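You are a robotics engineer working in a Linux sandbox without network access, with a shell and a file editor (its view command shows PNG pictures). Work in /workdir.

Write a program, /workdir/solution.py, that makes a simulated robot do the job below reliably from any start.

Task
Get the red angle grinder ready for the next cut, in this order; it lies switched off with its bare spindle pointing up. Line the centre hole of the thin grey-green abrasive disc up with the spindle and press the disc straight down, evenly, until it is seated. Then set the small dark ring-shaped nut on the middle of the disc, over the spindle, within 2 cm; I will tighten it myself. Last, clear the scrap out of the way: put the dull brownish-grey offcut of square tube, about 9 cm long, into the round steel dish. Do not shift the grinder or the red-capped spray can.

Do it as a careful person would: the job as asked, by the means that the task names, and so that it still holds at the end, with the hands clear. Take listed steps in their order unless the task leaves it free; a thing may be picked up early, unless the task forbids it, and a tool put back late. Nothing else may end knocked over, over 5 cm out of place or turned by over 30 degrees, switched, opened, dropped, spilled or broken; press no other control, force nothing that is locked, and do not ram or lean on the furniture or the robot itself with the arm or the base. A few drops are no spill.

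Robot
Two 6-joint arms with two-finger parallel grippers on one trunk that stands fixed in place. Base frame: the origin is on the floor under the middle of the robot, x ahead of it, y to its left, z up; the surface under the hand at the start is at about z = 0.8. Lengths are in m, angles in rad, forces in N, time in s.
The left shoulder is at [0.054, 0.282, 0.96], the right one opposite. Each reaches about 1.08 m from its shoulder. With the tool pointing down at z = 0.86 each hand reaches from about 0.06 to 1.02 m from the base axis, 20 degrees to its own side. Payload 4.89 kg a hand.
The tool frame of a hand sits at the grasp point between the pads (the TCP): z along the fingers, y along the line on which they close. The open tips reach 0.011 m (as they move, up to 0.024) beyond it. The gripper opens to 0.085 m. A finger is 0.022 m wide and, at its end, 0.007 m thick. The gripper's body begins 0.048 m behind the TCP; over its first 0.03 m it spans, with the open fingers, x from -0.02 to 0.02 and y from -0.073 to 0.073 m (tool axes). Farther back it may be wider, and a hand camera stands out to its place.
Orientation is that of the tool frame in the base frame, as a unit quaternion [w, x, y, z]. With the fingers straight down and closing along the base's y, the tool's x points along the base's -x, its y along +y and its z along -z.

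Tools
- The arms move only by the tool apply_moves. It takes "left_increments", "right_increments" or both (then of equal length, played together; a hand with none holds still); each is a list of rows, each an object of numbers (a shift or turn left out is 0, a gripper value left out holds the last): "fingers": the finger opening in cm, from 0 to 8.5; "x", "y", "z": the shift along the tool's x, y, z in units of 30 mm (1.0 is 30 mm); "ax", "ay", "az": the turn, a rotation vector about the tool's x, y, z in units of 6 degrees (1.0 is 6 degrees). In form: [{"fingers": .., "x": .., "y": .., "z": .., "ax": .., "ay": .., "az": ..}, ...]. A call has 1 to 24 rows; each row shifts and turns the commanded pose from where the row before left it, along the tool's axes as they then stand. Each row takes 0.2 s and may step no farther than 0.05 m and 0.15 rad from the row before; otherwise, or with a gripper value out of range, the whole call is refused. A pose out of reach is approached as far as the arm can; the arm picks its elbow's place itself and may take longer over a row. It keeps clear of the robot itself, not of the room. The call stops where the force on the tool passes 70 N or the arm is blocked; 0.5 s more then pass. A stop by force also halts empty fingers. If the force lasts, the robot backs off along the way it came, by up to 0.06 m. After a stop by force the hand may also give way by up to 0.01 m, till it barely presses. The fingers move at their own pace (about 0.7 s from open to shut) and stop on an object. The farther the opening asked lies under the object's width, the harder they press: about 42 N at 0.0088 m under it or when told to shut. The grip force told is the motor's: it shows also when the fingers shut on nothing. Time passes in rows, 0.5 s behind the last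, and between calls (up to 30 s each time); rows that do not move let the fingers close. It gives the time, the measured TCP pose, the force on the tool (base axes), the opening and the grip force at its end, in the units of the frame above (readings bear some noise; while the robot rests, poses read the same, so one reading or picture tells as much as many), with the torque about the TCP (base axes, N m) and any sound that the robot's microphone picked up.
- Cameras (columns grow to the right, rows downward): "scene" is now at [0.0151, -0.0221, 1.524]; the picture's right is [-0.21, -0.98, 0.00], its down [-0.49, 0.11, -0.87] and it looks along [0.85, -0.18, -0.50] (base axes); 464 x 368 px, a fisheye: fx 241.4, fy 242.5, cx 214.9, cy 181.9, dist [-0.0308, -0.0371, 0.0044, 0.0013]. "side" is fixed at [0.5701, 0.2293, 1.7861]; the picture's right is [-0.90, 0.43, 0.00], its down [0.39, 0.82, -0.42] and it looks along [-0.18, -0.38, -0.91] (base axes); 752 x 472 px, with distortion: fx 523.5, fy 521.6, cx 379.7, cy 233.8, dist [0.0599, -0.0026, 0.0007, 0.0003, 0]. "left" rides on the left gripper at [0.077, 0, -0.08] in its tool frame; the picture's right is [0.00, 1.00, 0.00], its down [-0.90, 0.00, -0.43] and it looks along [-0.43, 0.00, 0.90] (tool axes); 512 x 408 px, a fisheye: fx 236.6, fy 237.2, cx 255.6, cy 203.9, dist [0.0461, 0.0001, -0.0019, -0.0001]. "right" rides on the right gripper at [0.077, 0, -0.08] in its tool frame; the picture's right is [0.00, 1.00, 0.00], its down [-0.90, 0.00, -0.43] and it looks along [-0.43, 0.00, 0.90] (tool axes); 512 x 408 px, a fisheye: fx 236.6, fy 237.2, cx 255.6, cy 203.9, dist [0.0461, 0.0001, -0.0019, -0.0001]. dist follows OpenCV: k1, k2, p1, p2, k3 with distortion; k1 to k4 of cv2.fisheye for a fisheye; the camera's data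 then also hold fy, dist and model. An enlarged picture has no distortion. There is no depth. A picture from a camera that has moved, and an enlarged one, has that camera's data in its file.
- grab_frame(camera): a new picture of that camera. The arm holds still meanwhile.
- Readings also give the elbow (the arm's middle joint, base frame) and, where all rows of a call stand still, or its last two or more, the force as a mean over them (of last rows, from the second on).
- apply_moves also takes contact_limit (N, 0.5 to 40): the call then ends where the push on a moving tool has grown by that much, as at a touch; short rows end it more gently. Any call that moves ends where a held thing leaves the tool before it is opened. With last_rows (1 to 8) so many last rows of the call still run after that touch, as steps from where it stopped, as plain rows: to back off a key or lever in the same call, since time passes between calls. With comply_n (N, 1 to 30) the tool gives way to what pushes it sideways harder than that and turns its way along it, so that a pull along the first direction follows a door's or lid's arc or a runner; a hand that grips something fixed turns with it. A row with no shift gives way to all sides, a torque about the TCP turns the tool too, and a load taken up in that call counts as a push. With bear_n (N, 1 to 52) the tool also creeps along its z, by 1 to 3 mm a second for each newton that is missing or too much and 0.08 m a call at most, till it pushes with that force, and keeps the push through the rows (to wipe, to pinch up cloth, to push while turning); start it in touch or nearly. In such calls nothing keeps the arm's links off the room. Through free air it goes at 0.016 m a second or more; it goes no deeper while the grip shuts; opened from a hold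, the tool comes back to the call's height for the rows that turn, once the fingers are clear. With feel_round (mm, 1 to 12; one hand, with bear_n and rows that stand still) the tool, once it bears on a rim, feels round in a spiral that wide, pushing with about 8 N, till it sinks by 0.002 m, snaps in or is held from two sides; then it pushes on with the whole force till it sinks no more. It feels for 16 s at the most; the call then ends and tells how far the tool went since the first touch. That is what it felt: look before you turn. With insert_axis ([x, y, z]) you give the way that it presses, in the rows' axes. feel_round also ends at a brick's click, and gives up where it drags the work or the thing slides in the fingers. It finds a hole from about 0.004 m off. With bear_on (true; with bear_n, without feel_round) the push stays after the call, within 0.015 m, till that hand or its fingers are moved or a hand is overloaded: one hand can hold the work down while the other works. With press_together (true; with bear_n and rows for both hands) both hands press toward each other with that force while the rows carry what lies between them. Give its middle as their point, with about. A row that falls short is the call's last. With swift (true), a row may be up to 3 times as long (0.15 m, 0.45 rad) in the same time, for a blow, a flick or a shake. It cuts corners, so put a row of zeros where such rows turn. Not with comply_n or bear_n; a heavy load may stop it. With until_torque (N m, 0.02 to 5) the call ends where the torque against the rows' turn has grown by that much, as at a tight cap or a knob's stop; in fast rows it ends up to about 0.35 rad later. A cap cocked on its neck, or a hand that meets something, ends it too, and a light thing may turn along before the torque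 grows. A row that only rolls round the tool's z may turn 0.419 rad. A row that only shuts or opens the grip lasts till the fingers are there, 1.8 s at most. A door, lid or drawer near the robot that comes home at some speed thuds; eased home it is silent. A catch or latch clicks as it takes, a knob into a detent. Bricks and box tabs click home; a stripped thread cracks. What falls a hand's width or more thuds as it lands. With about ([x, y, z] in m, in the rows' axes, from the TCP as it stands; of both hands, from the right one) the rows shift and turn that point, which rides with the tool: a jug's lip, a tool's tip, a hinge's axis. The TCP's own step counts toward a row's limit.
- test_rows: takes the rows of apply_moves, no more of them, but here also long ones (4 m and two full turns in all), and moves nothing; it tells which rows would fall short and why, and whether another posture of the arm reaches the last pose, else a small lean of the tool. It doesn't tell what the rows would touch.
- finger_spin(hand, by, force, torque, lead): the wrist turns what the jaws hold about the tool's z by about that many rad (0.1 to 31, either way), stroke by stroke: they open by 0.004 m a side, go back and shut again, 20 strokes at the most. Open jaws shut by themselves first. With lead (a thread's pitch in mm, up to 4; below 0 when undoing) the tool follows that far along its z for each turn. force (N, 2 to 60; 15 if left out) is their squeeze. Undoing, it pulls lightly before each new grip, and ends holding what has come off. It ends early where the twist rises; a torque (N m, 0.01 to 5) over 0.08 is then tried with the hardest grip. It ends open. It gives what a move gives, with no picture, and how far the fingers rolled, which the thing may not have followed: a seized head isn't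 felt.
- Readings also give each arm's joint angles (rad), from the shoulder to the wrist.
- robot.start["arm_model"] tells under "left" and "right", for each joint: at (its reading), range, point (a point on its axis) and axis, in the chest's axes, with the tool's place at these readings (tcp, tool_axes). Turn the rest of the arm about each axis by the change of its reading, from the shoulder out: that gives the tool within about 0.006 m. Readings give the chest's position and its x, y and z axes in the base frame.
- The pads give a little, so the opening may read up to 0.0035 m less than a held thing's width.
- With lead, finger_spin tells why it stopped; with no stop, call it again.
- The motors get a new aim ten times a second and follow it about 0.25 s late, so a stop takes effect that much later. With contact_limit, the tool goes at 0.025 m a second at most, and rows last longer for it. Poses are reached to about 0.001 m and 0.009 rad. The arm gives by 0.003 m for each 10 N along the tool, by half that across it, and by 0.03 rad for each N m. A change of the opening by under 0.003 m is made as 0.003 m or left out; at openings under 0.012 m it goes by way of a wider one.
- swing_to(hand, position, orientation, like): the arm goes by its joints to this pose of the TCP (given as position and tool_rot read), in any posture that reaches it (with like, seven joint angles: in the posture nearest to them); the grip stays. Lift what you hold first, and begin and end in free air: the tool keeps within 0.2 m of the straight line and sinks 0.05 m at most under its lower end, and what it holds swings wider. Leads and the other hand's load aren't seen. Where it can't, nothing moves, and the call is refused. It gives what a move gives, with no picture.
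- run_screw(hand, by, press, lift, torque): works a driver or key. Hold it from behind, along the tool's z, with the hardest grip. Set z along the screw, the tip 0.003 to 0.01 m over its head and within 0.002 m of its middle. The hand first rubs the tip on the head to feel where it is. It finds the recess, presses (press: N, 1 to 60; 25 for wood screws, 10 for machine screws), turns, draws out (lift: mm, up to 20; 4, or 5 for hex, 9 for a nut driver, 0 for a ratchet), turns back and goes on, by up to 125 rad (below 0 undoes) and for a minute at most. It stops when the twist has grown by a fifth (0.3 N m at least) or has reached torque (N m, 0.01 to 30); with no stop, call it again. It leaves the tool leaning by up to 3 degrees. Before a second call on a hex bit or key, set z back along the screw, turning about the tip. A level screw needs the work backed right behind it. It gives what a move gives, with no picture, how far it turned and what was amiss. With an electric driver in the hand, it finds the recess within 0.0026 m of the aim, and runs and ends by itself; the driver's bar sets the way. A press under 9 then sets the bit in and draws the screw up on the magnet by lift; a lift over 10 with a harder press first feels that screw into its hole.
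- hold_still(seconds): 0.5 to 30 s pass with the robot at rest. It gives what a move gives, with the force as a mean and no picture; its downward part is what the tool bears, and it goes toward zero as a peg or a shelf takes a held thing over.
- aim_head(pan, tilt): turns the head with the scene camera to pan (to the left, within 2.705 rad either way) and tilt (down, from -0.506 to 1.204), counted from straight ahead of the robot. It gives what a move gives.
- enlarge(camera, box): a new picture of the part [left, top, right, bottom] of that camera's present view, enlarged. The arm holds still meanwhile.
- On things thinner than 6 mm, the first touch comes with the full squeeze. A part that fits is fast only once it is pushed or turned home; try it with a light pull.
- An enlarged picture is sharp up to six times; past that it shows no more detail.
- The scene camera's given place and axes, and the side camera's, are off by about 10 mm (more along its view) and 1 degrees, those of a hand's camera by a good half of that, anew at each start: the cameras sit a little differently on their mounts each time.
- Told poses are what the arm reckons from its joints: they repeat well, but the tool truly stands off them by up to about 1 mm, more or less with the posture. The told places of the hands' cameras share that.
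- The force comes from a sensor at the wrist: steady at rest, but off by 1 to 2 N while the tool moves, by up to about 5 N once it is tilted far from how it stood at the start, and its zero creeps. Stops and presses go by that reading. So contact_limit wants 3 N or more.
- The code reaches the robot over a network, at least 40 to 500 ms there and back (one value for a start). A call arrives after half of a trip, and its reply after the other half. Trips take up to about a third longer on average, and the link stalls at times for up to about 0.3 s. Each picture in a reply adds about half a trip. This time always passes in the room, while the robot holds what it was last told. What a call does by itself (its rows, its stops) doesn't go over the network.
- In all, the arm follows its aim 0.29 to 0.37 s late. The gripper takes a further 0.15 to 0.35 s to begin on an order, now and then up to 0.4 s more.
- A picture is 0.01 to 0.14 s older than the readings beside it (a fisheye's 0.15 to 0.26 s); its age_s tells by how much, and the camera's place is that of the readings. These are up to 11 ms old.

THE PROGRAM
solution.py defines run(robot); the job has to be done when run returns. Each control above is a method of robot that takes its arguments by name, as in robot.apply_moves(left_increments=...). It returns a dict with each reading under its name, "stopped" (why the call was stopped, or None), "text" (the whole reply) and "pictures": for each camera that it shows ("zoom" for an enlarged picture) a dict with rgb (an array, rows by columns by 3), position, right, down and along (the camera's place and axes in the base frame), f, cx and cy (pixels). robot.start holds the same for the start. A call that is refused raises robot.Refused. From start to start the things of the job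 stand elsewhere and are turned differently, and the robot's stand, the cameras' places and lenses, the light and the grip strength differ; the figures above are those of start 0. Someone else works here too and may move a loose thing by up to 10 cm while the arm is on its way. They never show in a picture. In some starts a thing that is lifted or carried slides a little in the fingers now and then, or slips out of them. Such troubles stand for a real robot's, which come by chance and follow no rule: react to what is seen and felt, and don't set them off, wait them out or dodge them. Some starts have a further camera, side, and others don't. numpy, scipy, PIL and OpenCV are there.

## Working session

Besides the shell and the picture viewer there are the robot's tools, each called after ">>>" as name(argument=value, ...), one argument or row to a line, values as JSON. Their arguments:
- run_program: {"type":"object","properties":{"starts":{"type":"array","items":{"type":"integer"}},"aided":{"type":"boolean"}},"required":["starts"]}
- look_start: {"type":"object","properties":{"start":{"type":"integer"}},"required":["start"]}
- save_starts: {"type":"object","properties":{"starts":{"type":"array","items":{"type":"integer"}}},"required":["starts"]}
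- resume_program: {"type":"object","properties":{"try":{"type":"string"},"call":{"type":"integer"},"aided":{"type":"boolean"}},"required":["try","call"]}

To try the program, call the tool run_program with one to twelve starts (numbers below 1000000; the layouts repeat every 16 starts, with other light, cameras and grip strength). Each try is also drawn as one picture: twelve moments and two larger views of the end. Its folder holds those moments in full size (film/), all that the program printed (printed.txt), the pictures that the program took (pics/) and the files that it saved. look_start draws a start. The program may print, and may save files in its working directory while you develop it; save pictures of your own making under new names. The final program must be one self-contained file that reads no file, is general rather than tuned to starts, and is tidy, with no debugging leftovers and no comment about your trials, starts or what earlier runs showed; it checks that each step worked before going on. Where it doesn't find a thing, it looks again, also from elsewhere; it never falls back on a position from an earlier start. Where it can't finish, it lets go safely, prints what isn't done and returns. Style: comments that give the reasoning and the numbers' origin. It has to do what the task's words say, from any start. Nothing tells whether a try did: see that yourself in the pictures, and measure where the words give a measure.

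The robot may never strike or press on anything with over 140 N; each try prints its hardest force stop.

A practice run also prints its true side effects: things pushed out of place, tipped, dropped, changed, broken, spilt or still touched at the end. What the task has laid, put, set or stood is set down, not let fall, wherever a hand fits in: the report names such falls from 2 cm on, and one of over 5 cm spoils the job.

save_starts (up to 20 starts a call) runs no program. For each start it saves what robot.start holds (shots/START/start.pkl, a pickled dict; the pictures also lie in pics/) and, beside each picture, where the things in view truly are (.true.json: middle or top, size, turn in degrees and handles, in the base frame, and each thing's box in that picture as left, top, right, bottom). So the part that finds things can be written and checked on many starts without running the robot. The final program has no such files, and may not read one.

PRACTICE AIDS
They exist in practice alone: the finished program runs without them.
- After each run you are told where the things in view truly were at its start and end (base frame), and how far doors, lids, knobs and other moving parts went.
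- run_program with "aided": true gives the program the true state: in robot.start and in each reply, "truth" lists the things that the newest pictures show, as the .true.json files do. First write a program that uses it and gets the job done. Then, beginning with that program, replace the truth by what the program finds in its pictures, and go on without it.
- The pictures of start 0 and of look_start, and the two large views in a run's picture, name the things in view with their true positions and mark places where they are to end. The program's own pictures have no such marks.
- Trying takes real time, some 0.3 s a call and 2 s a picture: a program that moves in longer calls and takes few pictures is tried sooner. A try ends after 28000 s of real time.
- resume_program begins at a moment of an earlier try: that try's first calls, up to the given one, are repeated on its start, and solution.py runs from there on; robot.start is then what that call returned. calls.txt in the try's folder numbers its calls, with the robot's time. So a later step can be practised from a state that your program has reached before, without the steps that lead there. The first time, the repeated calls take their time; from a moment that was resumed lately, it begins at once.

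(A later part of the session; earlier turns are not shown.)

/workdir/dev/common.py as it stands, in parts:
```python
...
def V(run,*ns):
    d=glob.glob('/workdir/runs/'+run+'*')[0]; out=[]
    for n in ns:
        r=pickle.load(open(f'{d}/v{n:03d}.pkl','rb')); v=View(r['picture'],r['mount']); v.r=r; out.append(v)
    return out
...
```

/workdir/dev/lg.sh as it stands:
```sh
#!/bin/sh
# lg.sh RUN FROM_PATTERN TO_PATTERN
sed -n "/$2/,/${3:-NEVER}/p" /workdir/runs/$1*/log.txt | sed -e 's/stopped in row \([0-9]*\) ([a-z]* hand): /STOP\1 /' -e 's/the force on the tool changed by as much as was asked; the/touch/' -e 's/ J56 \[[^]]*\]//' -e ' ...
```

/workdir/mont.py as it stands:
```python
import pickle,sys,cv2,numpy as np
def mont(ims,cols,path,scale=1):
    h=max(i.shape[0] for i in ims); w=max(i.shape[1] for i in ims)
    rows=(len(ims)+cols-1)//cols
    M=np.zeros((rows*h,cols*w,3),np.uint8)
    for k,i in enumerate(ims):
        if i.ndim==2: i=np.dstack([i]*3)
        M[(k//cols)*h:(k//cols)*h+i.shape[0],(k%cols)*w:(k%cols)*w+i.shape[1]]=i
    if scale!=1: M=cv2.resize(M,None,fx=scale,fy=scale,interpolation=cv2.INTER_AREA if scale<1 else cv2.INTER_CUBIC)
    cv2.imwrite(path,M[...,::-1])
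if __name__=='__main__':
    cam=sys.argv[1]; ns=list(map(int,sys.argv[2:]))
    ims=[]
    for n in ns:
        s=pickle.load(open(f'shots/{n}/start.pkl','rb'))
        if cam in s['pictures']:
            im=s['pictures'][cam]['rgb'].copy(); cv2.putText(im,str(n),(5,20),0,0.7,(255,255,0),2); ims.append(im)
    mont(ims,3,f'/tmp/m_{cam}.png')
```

```bash
cd /workdir; dev/lg.sh 017 "pick:" "park" | grep -v "run_nut_down.* n[129] " | cut -c1-150 | head -70;  dev/lg.sh 017 "#2[12][0-9] " "park" | cut -c1-150 | tail -12
```

```text
#74 119.7 pick:651 L n1 [0.5798 -0.0699 1.1001] F [-0.4 0.4 0.0] op 0.0461 
#75 122.1 travel:620 L n8 [0.5493 -0.0093 0.9242] F [-0.3 -0.2 -0.7] op 0.0461 
 PIN pick:655 nut [28] -> [ 0.5503 -0.009 0.8075] -4 [0.72] 0.95 TRUE [0.55 -0.01 0.804] 0
#77 123.9 pick:656 L n4 [0.5506 -0.009 0.847] F [-0.7 0.6 0.6] op 0.0461 
 PIN pick:655 nut [29] -> [ 0.5506 -0.0091 0.8075] 4 [0.7] 0.97 TRUE [0.55 -0.01 0.804] 0
#79 125.1 pick:656 L n1 [0.5509 -0.0092 0.83] F [-0.2 0.1 -0.2] op 0.0461 
#80 128.0 pick:658 L n14 [0.5506 -0.0092 0.8211] F [0.2 0.6 0.9] op 0.0461 cl3 STOP11 touch 
#81 128.9 pick:665 L n1 [0.5506 -0.0093 0.8243] F [0.1 0.6 0.4] op 0.0461 
 PIN pick:666 nut [30] -> [ 0.5505 -0.009 0.8066] -3 [0.67] 0.99 TRUE [0.55 -0.01 0.804] 0
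#83 130.5 pick:667 L n1 [0.5505 -0.0093 0.8243] F [0.1 0.5 0.1] op 0.0319 
#84 135.9 travel:620 L n23 [0.3919 0.2094 0.9327] F [0.3 0.0 -1.1] op 0.0319 
#85 137.3 brake:772 R n1 [0.5196 -0.2998 1.114] F [-1.5 -2.0 2.3] op 0.0 
#86 141.1 brake:774 R n15 [0.4788 0.0629 0.9082] F [-1.4 -1.1 2.8] op 0.0 
#87 142.1 brake:775 R n1 [0.4784 0.0621 0.8971] F [-1.8 -1.7 2.5] op 0.0 
#88 143.2 brake:776 R n2 [0.4783 0.062 0.8973] F [-1.9 -1.8 2.7] op 0.0 
#89 145.6 brake:778 R n10 [0.4787 0.0622 0.8915] F [-2.1 -2.6 4.9] op 0.0 cl3 STOP9 touch 
#90 147.1 brake:782 R n3 [0.4787 0.0616 0.8909] F [-1.5 -2.3 6.1] op 0.0 
#91 148.5 put_nut_on_spindle:795 L n3 [0.4329 0.1768 0.9324] F [0.2 0.8 -0.8] op 0.0319 
#93 150.1 put_nut_on_spindle:795 L n3 [0.4769 0.1394 0.9318] F [-0.1 1.0 -1.3] op 0.0319 
 PIN put_nut_on_spindle:797 disc [31 32] -> [0.4913 0.1247 0.8769] -2 [0.69] 0.74 TRUE [0.492 0.125 0.877] 0
#95 151.7 put_nut_on_spindle:799 L n3 [0.4912 0.1248 0.9164] F [-0.3 0.4 0.0] op 0.0319 
 PIN put_nut_on_spindle:802 nut [33] -> [0.4914 0.1248 0.8992] -6 [0.43] 0.9 TRUE [0.492 0.125 0.896] 0
#97 153.1 put_nut_on_spindle:804 L n2 [0.4919 0.1247 0.9159] F [0.2 0.9 -0.7] op 0.0319 
#98 154.3 put_nut_on_spindle:804 L n2 [0.4911 0.1251 0.9157] F [0.1 0.3 0.0] op 0.0319 
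#99 155.5 put_nut_on_spindle:804 L n2 [0.4909 0.1249 0.9156] F [-0.6 0.2 -0.5] op 0.0319 
#100 157.2 put_nut_on_spindle:805 L n7 [0.491 0.1247 0.9117] F [-0.4 0.4 0.0] op 0.0319 cl3 STOP6 touch c 
#101 158.2 put_nut_on_spindle:808 L n1 [0.4911 0.125 0.9161] F [0.4 0.2 -0.3] op 0.0319 
 PIN put_nut_on_spindle:802 nut [34] -> [0.4916 0.1247 0.8992] 0 [0.44] 0.92 TRUE [0.492 0.125 0.895] 0
#103 159.5 put_nut_on_spindle:804 L n2 [0.4909 0.125 0.915] F [-0.2 -0.3 0.5] op 0.0319 
#104 161.1 put_nut_on_spindle:805 L n7 [0.4911 0.1248 0.9118] F [0.8 -0.4 -0.2] op 0.0319 cl3 STOP5 touch c 
#105 162.1 put_nut_on_spindle:808 L n1 [0.4909 0.1251 0.9166] F [0.2 -0.1 -0.9] op 0.0319 
 PIN put_nut_on_spindle:802 nut [35] -> [0.4914 0.1245 0.8994] 0 [0.41] 0.9 TRUE [0.492 0.125 0.895] 0
#107 163.5 put_nut_on_spindle:804 L n2 [0.491 0.125 0.9152] F [0.3 0.2 -0.8] op 0.0319 
#108 164.7 put_nut_on_spindle:804 L n2 [0.4913 0.1251 0.9151] F [-0.1 0.2 -0.4] op 0.0319 
#109 165.9 put_nut_on_spindle:804 L n2 [0.4909 0.1252 0.9155] F [-0.2 -0.2 -0.4] op 0.0319 
#110 167.5 put_nut_on_spindle:805 L n7 [0.491 0.1253 0.9122] F [0.1 0.2 0.2] op 0.0316 cl3 STOP5 touch c 
#111 169.1 put_nut_on_spindle:808 L n1 [0.491 0.1254 0.9164] F [-0.2 0.7 -1.5] op 0.0316 
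 PIN run_nut_down:824 nut [36 37] -> [0.4924 0.1232 0.8949] -8 [0.35] 0.55 TRUE [0.492 0.123 0.891] 2
#120 183.5 run_nut_down:832 L n14 [0.4921 0.1234 0.9123] F [0.6 -0.1 0.3] op 0.0316 {'until_torque': 0.06} 
 PIN run_nut_down:824 nut [38 39] -> [0.4915 0.1239 0.8946] 7 [0.4] 0.58 TRUE [0.492 0.123 0.891] 2
#125 189.8 run_nut_down:829 L n5 [0.4921 0.1236 0.9121] F [-0.5 1.0 -0.3] op 0.0409 
#128 196.1 run_nut_down:832 L n14 [0.4913 0.1236 0.9118] F [0.1 0.5 2.8] op 0.0313 {'until_torque': 0.06} 
 PIN run_nut_down:824 nut [40 41] -> [0.4915 0.1238 0.8947] 7 [0.37] 0.59 TRUE [0.492 0.123 0.891] 2
#133 202.2 run_nut_down:829 L n5 [0.4917 0.1237 0.9107] F [-0.2 0.2 -0.6] op 0.0409 
#136 208.5 run_nut_down:832 L n14 [0.4916 0.1236 0.9127] F [-0.4 0.9 3.2] op 0.0316 {'until_torque': 0.06} 
 PIN run_nut_down:824 nut [42 43] -> [0.4915 0.124 0.8946] 6 [0.38] 0.65 TRUE [0.492 0.123 0.891] 2
#141 214.7 run_nut_down:829 L n5 [0.4915 0.1236 0.9116] F [0.1 1.0 0.0] op 0.0409 
#145 222.0 run_nut_down:832 L n14 [0.4915 0.1243 0.9126] F [1.3 0.5 2.1] op 0.0313 {'until_torque': 0.06} 
 PIN run_nut_down:824 nut [44 45] -> [0.4915 0.1242 0.8946] 8 [0.35] 0.61 TRUE [0.492 0.123 0.891] 2
#150 228.2 run_nut_down:829 L n5 [0.4917 0.1245 0.9115] F [1.2 -0.1 -0.1] op 0.0409 
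#153 234.4 run_nut_down:832 L n14 [0.4914 0.1239 0.9126] F [0.2 -0.3 2.7] op 0.0316 {'until_torque': 0.06} 
 PIN run_nut_down:824 nut [46 47] -> [0.4915 0.1238 0.8945] -7 [0.42] 0.56 TRUE [0.492 0.123 0.891] 2
#158 240.9 run_nut_down:829 L n5 [0.4917 0.1239 0.9113] F [0.5 0.7 0.2] op 0.0409 
#167 253.9 run_nut_down:832 L n14 [0.4917 0.1239 0.9121] F [-0.3 1.4 2.3] op 0.0313 {'until_torque': 0.06} 
 PIN run_nut_down:824 nut [48 49] -> [0.4916 0.1242 0.8942] 8 [0.42] 0.61 TRUE [0.492 0.123 0.89] 2
#172 260.1 run_nut_down:829 L n5 [0.4918 0.1241 0.9112] F [0.0 -0.5 -0.7] op 0.0409 
#175 266.2 run_nut_down:832 L n14 [0.4912 0.1244 0.9122] F [-1.4 1.0 2.9] op 0.0313 {'until_torque': 0.06} 
 PIN run_nut_down:824 nut [50 51] -> [0.4917 0.1238 0.8945] 7 [0.37] 0.61 TRUE [0.492 0.123 0.89] 2
#180 272.4 run_nut_down:829 L n5 [0.4917 0.1239 0.9112] F [0.2 0.1 -0.8] op 0.0409 
#183 278.5 run_nut_down:832 L n14 [0.4917 0.1238 0.9122] F [0.1 0.6 2.9] op 0.0313 {'until_torque': 0.06} 
 PIN run_nut_down:824 nut [52 53] -> [0.4915 0.1245 0.8941] 8 [0.4] 0.65 TRUE [0.492 0.124 0.89] 2
#188 284.7 run_nut_down:829 L n5 [0.4914 0.1238 0.911] F [-0.1 0.3 0.1] op 0.0409 
#191 290.6 run_nut_down:832 L n14 [0.4917 0.1244 0.9121] F [0.0 0.7 2.9] op 0.0313 {'until_torque': 0.06} 
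 PIN run_nut_down:824 nut [54 55] -> [0.4916 0.1243 0.894 ] 7 [0.37] 0.65 TRUE [0.492 0.124 0.89] 2
#196 296.8 run_nut_down:829 L n5 [0.4921 0.1245 0.9113] F [0.3 0.0 -0.4] op 0.0409 
#199 302.9 run_nut_down:832 L n14 [0.4912 0.1248 0.9118] F [-0.2 1.0 2.5] op 0.0313 {'until_torque': 0.06} 
 PIN run_nut_down:824 nut [56 57] -> [0.4919 0.1234 0.8942] -7 [0.38] 0.59 TRUE [0.492 0.124 0.89] 2
#204 309.1 run_nut_down:829 L n5 [0.4912 0.1249 0.9107] F [0.2 0.2 -0.3] op 0.0409 
#209 317.7 run_nut_down:832 L n14 [0.4922 0.1238 0.9113] F [0.1 0.8 0.1] op 0.0316 {'until_torque': 0.06} 
 PIN run_nut_down:824 nut [58 59] -> [0.4917 0.1243 0.894 ] 6 [0.42] 0.6 TRUE [0.492 0.124 0.89] 2
 File "solution.py" line 837 in fit_nut
 self.run_nut_down(self.put_nut_on_spindle())
 ~~~~~~~~~~~~~~~~~~~~~~~^^
 File "solution.py" line 787 in put_nut_on_spindle
 in_hand = self.pick(left NUT NUT_WIDTH lambda angle: np.radians(np.arange(-90 136 15)))
 File "solution.py" line 642 in pick
 position angle = self.seek(hand thing)
 ~~~~~~~~~^^^^^^^^^^^^^
 File "solution.py" line 595 in seek
 raise Trouble(f"the {thing.name} is nowhere to be seen")
<run_path>.Trouble: the nut is nowhere to be seen
```

```bash
cd /workdir/dev; python3 - <<'E'
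from common import *
for n in range(31,62,2):
    T=V('017',n)[0].r['truth']
    print(n,[(T[k]['centre'],T[k].get('yaw',T[k].get('now')),T[k].get('tilt',T[k].get('axis'))) for k in ('spare abrasive disc','grinder spindle','knurled flange nut')])
E
grep -n "TRUE\|right" ../runs/011_start0/printed.txt | cut -c1-210 | sed -e 's/\[-0.70[^]]*\]//' | head -50
```

```text
31 [([0.492, 0.125, 0.877], 136.0, 1), ([0.492, 0.125, 0.875], 0.4, [0.0, 0.01, 1.0]), ([0.434, 0.177, 0.912], -130.0, 0)]
33 [([0.492, 0.125, 0.877], 136.0, 0), ([0.492, 0.125, 0.875], 0.4, [0.0, 0.01, 1.0]), ([0.492, 0.125, 0.896], -130.0, 0)]
35 [([0.492, 0.123, 0.877], 137.0, 2), ([0.492, 0.124, 0.875], 0.3, [0.0, -0.03, 1.0]), ([0.492, 0.125, 0.895], -131.0, 0)]
37 [([0.492, 0.124, 0.877], 136.0, 2), ([0.492, 0.124, 0.875], 0.1, [0.0, -0.03, 1.0]), ([0.492, 0.123, 0.891], -146.0, 2)]
39 [([0.492, 0.124, 0.877], -119.0, 2), ([0.492, 0.124, 0.875], -255.0, [0.0, -0.03, 1.0]), ([0.492, 0.123, 0.891], -76.0, 2)]
41 [([0.492, 0.124, 0.877], -30.0, 2), ([0.492, 0.124, 0.875], -526.3, [0.0, -0.03, 1.0]), ([0.492, 0.123, 0.891], -8.0, 2)]
43 [([0.492, 0.124, 0.877], 59.0, 2), ([0.492, 0.124, 0.875], -797.8, [0.0, -0.03, 1.0]), ([0.492, 0.123, 0.891], 58.0, 2)]
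45 [([0.492, 0.124, 0.877], 148.0, 2), ([0.492, 0.124, 0.875], -1068.5, [0.0, -0.03, 1.0]), ([0.492, 0.123, 0.891], 127.0, 2)]
47 [([0.492, 0.124, 0.877], -123.0, 2), ([0.492, 0.124, 0.875], -1339.9, [0.0, -0.03, 1.0]), ([0.492, 0.123, 0.891], -167.0, 2)]
49 [([0.492, 0.124, 0.877], -34.0, 2), ([0.492, 0.124, 0.875], -1611.0, [0.0, -0.03, 1.0]), ([0.492, 0.123, 0.89], -98.0, 2)]
51 [([0.492, 0.124, 0.877], 54.0, 2), ([0.492, 0.124, 0.875], -1882.7, [0.0, -0.03, 1.0]), ([0.492, 0.123, 0.89], -32.0, 2)]
53 [([0.492, 0.124, 0.877], 143.0, 2), ([0.492, 0.124, 0.875], -2153.9, [0.0, -0.03, 1.0]), ([0.492, 0.124, 0.89], 37.0, 2)]
55 [([0.492, 0.124, 0.877], -128.0, 2), ([0.492, 0.124, 0.875], -2424.6, [0.0, -0.03, 1.0]), ([0.492, 0.124, 0.89], 104.0, 2)]
57 [([0.492, 0.124, 0.877], -40.0, 2), ([0.492, 0.124, 0.875], -2697.0, [0.0, -0.03, 1.0]), ([0.492, 0.124, 0.89], 172.0, 2)]
59 [([0.492, 0.124, 0.877], 48.0, 2), ([0.492, 0.124, 0.875], -2968.6, [0.0, -0.03, 1.0]), ([0.492, 0.124, 0.89], -121.0, 2)]
61 [([0.492, 0.129, 0.877], 137.0, 1), ([0.492, 0.129, 0.875], -3240.7, [0.0, 0.02, 1.0]), ([0.492, 0.13, 0.89], -52.0, 1)]
4:go [0.4824 0.0654 0.892 ] right [0.4828, 0.0649, 0.8916]  F [5.2, 2.4, 0.8] T [-0.09, 0.02, 0.69] op 0.0 33.9 q [0.257, 0.576, 0.0, 1.969, 0.962, -0.34, 1.56] None 108.8 []
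5:go [0.4842 0.0853 0.892 ] right [0.4839, 0.0855, 0.892] [0.708, -0.705, 0.032, -0.031] F [4.9, 2.1, 1.0] T [-0.13, 0.03, 0.64] op 0.0 33.7 q [0.298, 0.592, 0.0, 1.941, 0.97, -0.389, 1.58] None 109.7 []
6:go [0.4862 0.1093 0.892 ] right [0.4859, 0.1098, 0.8924] [0.708, -0.705, 0.033, -0.032] F [4.9, 2.7, 0.6] T [-0.07, 0.01, 0.65] op 0.0 33.5 q [0.347, 0.614, 0.0, 1.892, 0.942, -0.438, 1.578] None 111.5 []
7:   TRUE grinder  {'centre': [0.492, 0.176, 0.875], 'axis': [0.0, 0.02, 1.0], 'now': -0.3}
8:   TRUE knurled  {'centre': [0.492, 0.177, 0.891], 'yaw': 79.0, 'tilt': 1, 'foot_top_z': [0.887, 0.895]}
9:   TRUE spare ab {'centre': [0.492, 0.176, 0.877], 'yaw': 140.0, 'tilt': 1, 'foot_top_z': [0.874, 0.879]}
10:go [0.4859 0.1098 0.8904] right [0.486, 0.1095, 0.8906]  F [4.9, 2.9, 0.8] T [-0.1, 0.03, 0.66] op 0.0 34.0 q [0.346, 0.62, 0.0, 1.883, 0.923, -0.429, 1.562] None 113.1 []
11:   TRUE grinder  {'centre': [0.492, 0.176, 0.875], 'axis': [0.0, 0.02, 1.0], 'now': -0.3}
12:   TRUE knurled  {'centre': [0.492, 0.177, 0.891], 'yaw': 79.0, 'tilt': 1, 'foot_top_z': [0.887, 0.895]}
13:   TRUE spare ab {'centre': [0.492, 0.176, 0.877], 'yaw': 140.0, 'tilt': 1, 'foot_top_z': [0.874, 0.879]}
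14:go [0.486  0.1095 0.8886] right [0.4859, 0.109, 0.8895]  F [4.7, 1.4, 3.3] T [-0.07, 0.02, 0.68] op 0.0 33.8 q [0.344, 0.621, 0.0, 1.885, 0.929, -0.428, 1.564] None 114.7 []
15:   TRUE grinder  {'centre': [0.492, 0.176, 0.875], 'axis': [0.0, 0.01, 1.0], 'now': -0.0}
16:   TRUE knurled  {'centre': [0.492, 0.176, 0.891], 'yaw': 79.0, 'tilt': 1, 'foot_top_z': [0.887, 0.895]}
17:   TRUE spare ab {'centre': [0.492, 0.176, 0.877], 'yaw': 141.0, 'tilt': 1, 'foot_top_z': [0.875, 0.879]}
22: right [0.486, 0.1091, 0.8891]  F [4.6, 0.4, 3.2] T [-0.04, 0.03, 0.74] op 0.0 33.1 q [0.344, 0.621, 0.0, 1.885, 0.929, -0.428, 1.564] None 122.9 []
25:   TRUE grinder  {'centre': [0.492, 0.176, 0.875], 'axis': [0.0, 0.01, 1.0], 'now': -0.7}
26:   TRUE knurled  {'centre': [0.492, 0.176, 0.89], 'yaw': 147.0, 'tilt': 0, 'foot_top_z': [0.886, 0.894]}
27:   TRUE spare ab {'centre': [0.492, 0.176, 0.877], 'yaw': 141.0, 'tilt': 0, 'foot_top_z': [0.875, 0.878]}
30: right [0.4859, 0.1094, 0.8891]  F [4.4, 1.1, 3.7] T [-0.07, 0.03, 0.71] op 0.0 33.6 q [0.346, 0.623, 0.0, 1.885, 0.929, -0.429, 1.564] None 134.9 []
33:   TRUE grinder  {'centre': [0.492, 0.176, 0.875], 'axis': [0.0, 0.0, 1.0], 'now': -1.2}
34:   TRUE knurled  {'centre': [0.492, 0.176, 0.889], 'yaw': -145.0, 'tilt': 0, 'foot_top_z': [0.885, 0.892]}
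35:   TRUE spare ab {'centre': [0.492, 0.176, 0.877], 'yaw': 140.0, 'tilt': 0, 'foot_top_z': [0.875, 0.878]}
38: right [0.4861, 0.1097, 0.889]  F [4.7, 1.6, 3.4] T [-0.09, 0.05, 0.77] op 0.0 33.6 q [0.346, 0.623, 0.0, 1.883, 0.929, -0.429, 1.564] None 145.1 []
41:   TRUE grinder  {'centre': [0.492, 0.176, 0.875], 'axis': [0.0, -0.01, 1.0], 'now': -1.7}
42:   TRUE knurled  {'centre': [0.492, 0.175, 0.887], 'yaw': -78.0, 'tilt': 0, 'foot_top_z': [0.884, 0.891]}
43:   TRUE spare ab {'centre': [0.492, 0.176, 0.877], 'yaw': 140.0, 'tilt': 0, 'foot_top_z': [0.875, 0.878]}
46: right [0.4862, 0.1097, 0.8889]  F [4.4, 1.6, 2.8] T [-0.03, 0.03, 0.7] op 0.0 33.4 q [0.346, 0.623, 0.0, 1.883, 0.929, -0.429, 1.564] None 156.7 []
49:   TRUE grinder  {'centre': [0.492, 0.176, 0.875], 'axis': [0.0, -0.01, 1.0], 'now': -1.8}
50:   TRUE knurled  {'centre': [0.492, 0.175, 0.886], 'yaw': -10.0, 'tilt': 0, 'foot_top_z': [0.882, 0.89]}
51:   TRUE spare ab {'centre': [0.492, 0.176, 0.877], 'yaw': 140.0, 'tilt': 0, 'foot_top_z': [0.875, 0.878]}
54: right [0.4862, 0.1099, 0.8889]  F [4.6, 2.3, 2.9] T [-0.04, 0.03, 0.72] op 0.0 33.7 q [0.346, 0.623, 0.0, 1.883, 0.93, -0.429, 1.564] None 167.6 []
57:   TRUE grinder  {'centre': [0.492, 0.176, 0.875], 'axis': [0.0, -0.01, 1.0], 'now': -2.0}
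58:   TRUE knurled  {'centre': [0.492, 0.175, 0.885], 'yaw': 57.0, 'tilt': 1, 'foot_top_z': [0.881, 0.889]}
59:   TRUE spare ab {'centre': [0.492, 0.176, 0.877], 'yaw': 140.0, 'tilt': 1, 'foot_top_z': [0.875, 0.879]}
62: right [0.4862, 0.1099, 0.8889]  F [4.7, 2.4, 2.6] T [-0.06, 0.02, 0.7] op 0.0 33.7 q [0.346, 0.623, 0.0, 1.883, 0.929, -0.429, 1.564] None 179.7 []
65:   TRUE grinder  {'centre': [0.492, 0.176, 0.875], 'axis': [0.0, -0.01, 1.0], 'now': -2.2}
66:   TRUE knurled  {'centre': [0.492, 0.175, 0.884], 'yaw': 126.0, 'tilt': 1, 'foot_top_z': [0.88, 0.888]}
67:   TRUE spare ab {'centre': [0.492, 0.176, 0.877], 'yaw': 140.0, 'tilt': 1, 'foot_top_z': [0.875, 0.879]}
70: right [0.4862, 0.1099, 0.8889]  F [4.6, 2.6, 2.7] T [-0.04, 0.02, 0.72] op 0.0 33.8 q [0.346, 0.623, 0.0, 1.883, 0.929, -0.429, 1.564] None 191.2 []
73:   TRUE grinder  {'centre': [0.492, 0.176, 0.875], 'axis': [0.0, -0.01, 1.0], 'now': -2.9}
74:   TRUE knurled  {'centre': [0.492, 0.175, 0.883], 'yaw': -167.0, 'tilt': 1, 'foot_top_z': [0.879, 0.886]}
75:   TRUE spare ab {'centre': [0.492, 0.175, 0.877], 'yaw': 139.0, 'tilt': 1, 'foot_top_z': [0.875, 0.879]}
78: right [0.4861, 0.1097, 0.8887]  F [5.1, 2.6, 0.9] T [-0.1, 0.02, 0.68] op 0.0 33.4 q [0.346, 0.623, 0.0, 1.885, 0.929, -0.429, 1.564] stopped in row 5 (left hand): the torque gre
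81:   TRUE grinder  {'centre': [0.492, 0.174, 0.875], 'axis': [0.0, -0.03, 1.0], 'now': -1.8}
82:   TRUE knurled  {'centre': [0.492, 0.174, 0.882], 'yaw': 101.0, 'tilt': 2, 'foot_top_z': [0.878, 0.886]}
83:   TRUE spare ab {'centre': [0.492, 0.174, 0.877], 'yaw': 140.0, 'tilt': 2, 'foot_top_z': [0.874, 0.88]}
86: right [0.4859, 0.1098, 0.8888]  F [4.5, 2.5, 1.1] T [-0.07, 0.03, 0.65] op 0.0 33.9 q [0.346, 0.623, 0.0, 1.885, 0.929, -0.429, 1.562] None 208.2 []
89:   TRUE grinder  {'centre': [0.492, 0.175, 0.875], 'axis': [0.0, -0.03, 1.0], 'now': -295.1}
90:   TRUE knurled  {'centre': [0.492, 0.174, 0.882], 'yaw': 166.0, 'tilt': 2, 'foot_top_z': [0.878, 0.886]}
91:   TRUE spare ab {'centre': [0.492, 0.175, 0.877], 'yaw': -153.0, 'tilt': 2, 'foot_top_z': [0.874, 0.88]}
```

```bash
cd /workdir; dev/lg.sh 017 "#209 " "rise" | cut -c1-190; grep -n "left the tool" runs/017*/log.txt | cut -c1-300;  dev/lg.sh 017 "#4[0-9] " "#70 " | cut -c1-150 | grep -v close_views
```

```text
#209 317.7 run_nut_down:832 L n14 [0.4922 0.1238 0.9113] F [0.1 0.8 0.1] op 0.0316 {'until_torque': 0.06} 
#210 319.1 run_nut_down:815 L n1 [0.4917 0.1232 0.9114] F [0.4 0.4 0.2] op 0.0409 
#212 321.9 run_nut_down:822 L n9 [0.4919 0.1232 0.9109] F [-0.7 0.5 -0.7] op 0.0409 
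 PIN run_nut_down:824 nut [58 59] -> [0.4917 0.1243 0.894 ] 6 [0.42] 0.6 TRUE [0.492 0.124 0.89] 2
#214 323.9 run_nut_down:829 L n5 [0.4919 0.1233 0.9107] F [0.2 -0.2 -1.2] op 0.0409 
#215 325.1 run_nut_down:830 L n2 [0.4924 0.1239 0.9124] F [0.0 0.3 0.0] op 0.0409 
#216 326.3 run_nut_down:830 L n2 [0.4914 0.1245 0.9124] F [0.1 0.1 0.4] op 0.0409 
#217 327.6 run_nut_down:831 L n1 [0.4912 0.1244 0.9124] F [-0.6 0.1 0.1] op 0.0316 
#218 331.2 run_nut_down:832 L n14 [0.4913 0.1246 0.9122] F [-1.5 0.4 3.5] op 0.0316 {'until_torque': 0.06} 
#219 332.3 fit_nut:838 L n2 [0.4911 0.1248 0.9602] F [-0.2 -0.7 -0.1] op 0.0241 STOP2 the held thing left the tool; the commanded pose is now the 
#220 333.9 rise:609 L n4 [0.4908 0.125 1.0852] F [-0.2 0.4 -0.5] op 0.0273 
187:#219 332.3 fit_nut:838 L n2 [0.4911, 0.1248, 0.9602] F [-0.2, -0.7, -0.1] op 0.0241 J56 [1.576, -2.337]  stopped in row 2 (left hand): the held thing left the tool; the commanded pose is now the  
#40 72.7 put_disc_on_spindle:714 R n24 [0.4861 0.0653 0.9056] F [-1.2 -0.6 3.1] op 0.002 
#41 75.6 put_disc_on_spindle:715 L n10 [0.5694 0.127 0.9877] F [0.2 0.3 -0.6] op 0.0853 
 PIN put_disc_on_spindle:717 disc [18] -> [0.4937 0.1267 0.9029] -2 [0.64] 0.94 TRUE [0.494 0.127 0.902] 4
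 PIN put_disc_on_spindle:724 disc [19] -> [0.4938 0.1278 0.9029] -1 [0.71] 0.57 TRUE [0.494 0.127 0.902] 4
#44 77.3 put_disc_on_spindle:728 R n2 [0.4845 0.0642 0.9056] F [-1.8 -1.2 2.5] op 0.002 
 PIN put_disc_on_spindle:724 disc [20] -> [0.4916 0.1264 0.9026] 1 [0.7] 0.58 TRUE [0.492 0.126 0.902] 4
#46 82.3 put_disc_on_spindle:721 R n20 [0.4849 0.065 0.8855] F [-1.2 -0.6 2.3] op 0.002 cl3 
 PIN put_disc_on_spindle:724 disc [21] -> [0.4922 0.1272 0.8825] -1 [0.71] 0.75 TRUE [0.492 0.126 0.882] 4
#48 84.5 put_disc_on_spindle:729 R n6 [0.4849 0.0644 0.882] F [-0.9 -2.2 3.2] op 0.002 cl3 STOP6 touch 
#49 85.8 put_disc_on_spindle:730 R n1 [0.4853 0.0652 0.8822] F [-1.1 -0.7 3.3] op 0.0159 
#50 87.6 put_disc_on_spindle:731 R n5 [0.4827 0.0408 0.8831] F [-0.7 -0.3 1.9] op 0.0159 
#51 89.1 put_disc_on_spindle:732 L n4 [0.569 0.2781 1.0175] F [-0.7 0.0 -0.4] op 0.0853 
#52 91.1 rise:609 R n6 [0.4818 0.0408 1.0852] F [-1.3 -0.3 2.5] op 0.0159 
#53 93.7 park:625 R n9 [0.5192 -0.2999 1.114] F [-0.4 -2.4 3.5] op 0.0159 
#54 95.4 press_disc:738 L n1 [0.5691 0.2774 1.0175] F [0.3 0.8 -0.2] op 0.02 
#55 97.4 travel:620 L n6 [0.5692 0.1965 0.9786] F [0.1 1.1 -0.4] op 0.02 
 PIN gauge_spindle:689 spindle [22 23 24] -> [0.4922 0.1262 0.8882] 1 [0.73] 0.5 TRUE [0.492 0.125 0.875] [0.0 0.02 1.0]
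 PIN press_disc:741 disc [24] -> [0.4922 0.1269 0.8775] -2 [0.7] 0.77 TRUE [0.492 0.126 0.877] 1
#62 103.2 press_disc:744 L n3 [0.4919 0.1279 0.9384] F [0.5 0.3 -0.4] op 0.02 
#63 104.5 press_disc:745 L n3 [0.4917 0.1267 0.9082] F [0.2 0.6 -0.5] op 0.02 
#64 107.3 press_disc:747 L n13 [0.4919 0.1261 0.9014] F [0.1 -0.2 0.6] op 0.02 cl4 STOP11 touch 
#65 108.6 press_disc:749 L n3 [0.4918 0.1257 0.9012] F [-1.9 -0.5 9.0] op 0.02 {'bear_n': 8} ['heard: snap']
#66 110.2 press_disc:754 L n4 [0.4925 0.1279 0.9345] F [-0.1 0.7 -0.4] op 0.02 
#67 112.0 seek:586 L n5 [0.4927 0.1273 1.1005] F [-0.6 -0.3 -0.4] op 0.02 
#68 113.7 seek:589 L n5 [0.5796 0.0495 1.0993] F [0.1 0.7 -0.6] op 0.02 
#70 115.7 seek:589 L n5 [0.6701 -0.0088 1.1007] F [0.0 0.5 0.1] op 0.02 
```

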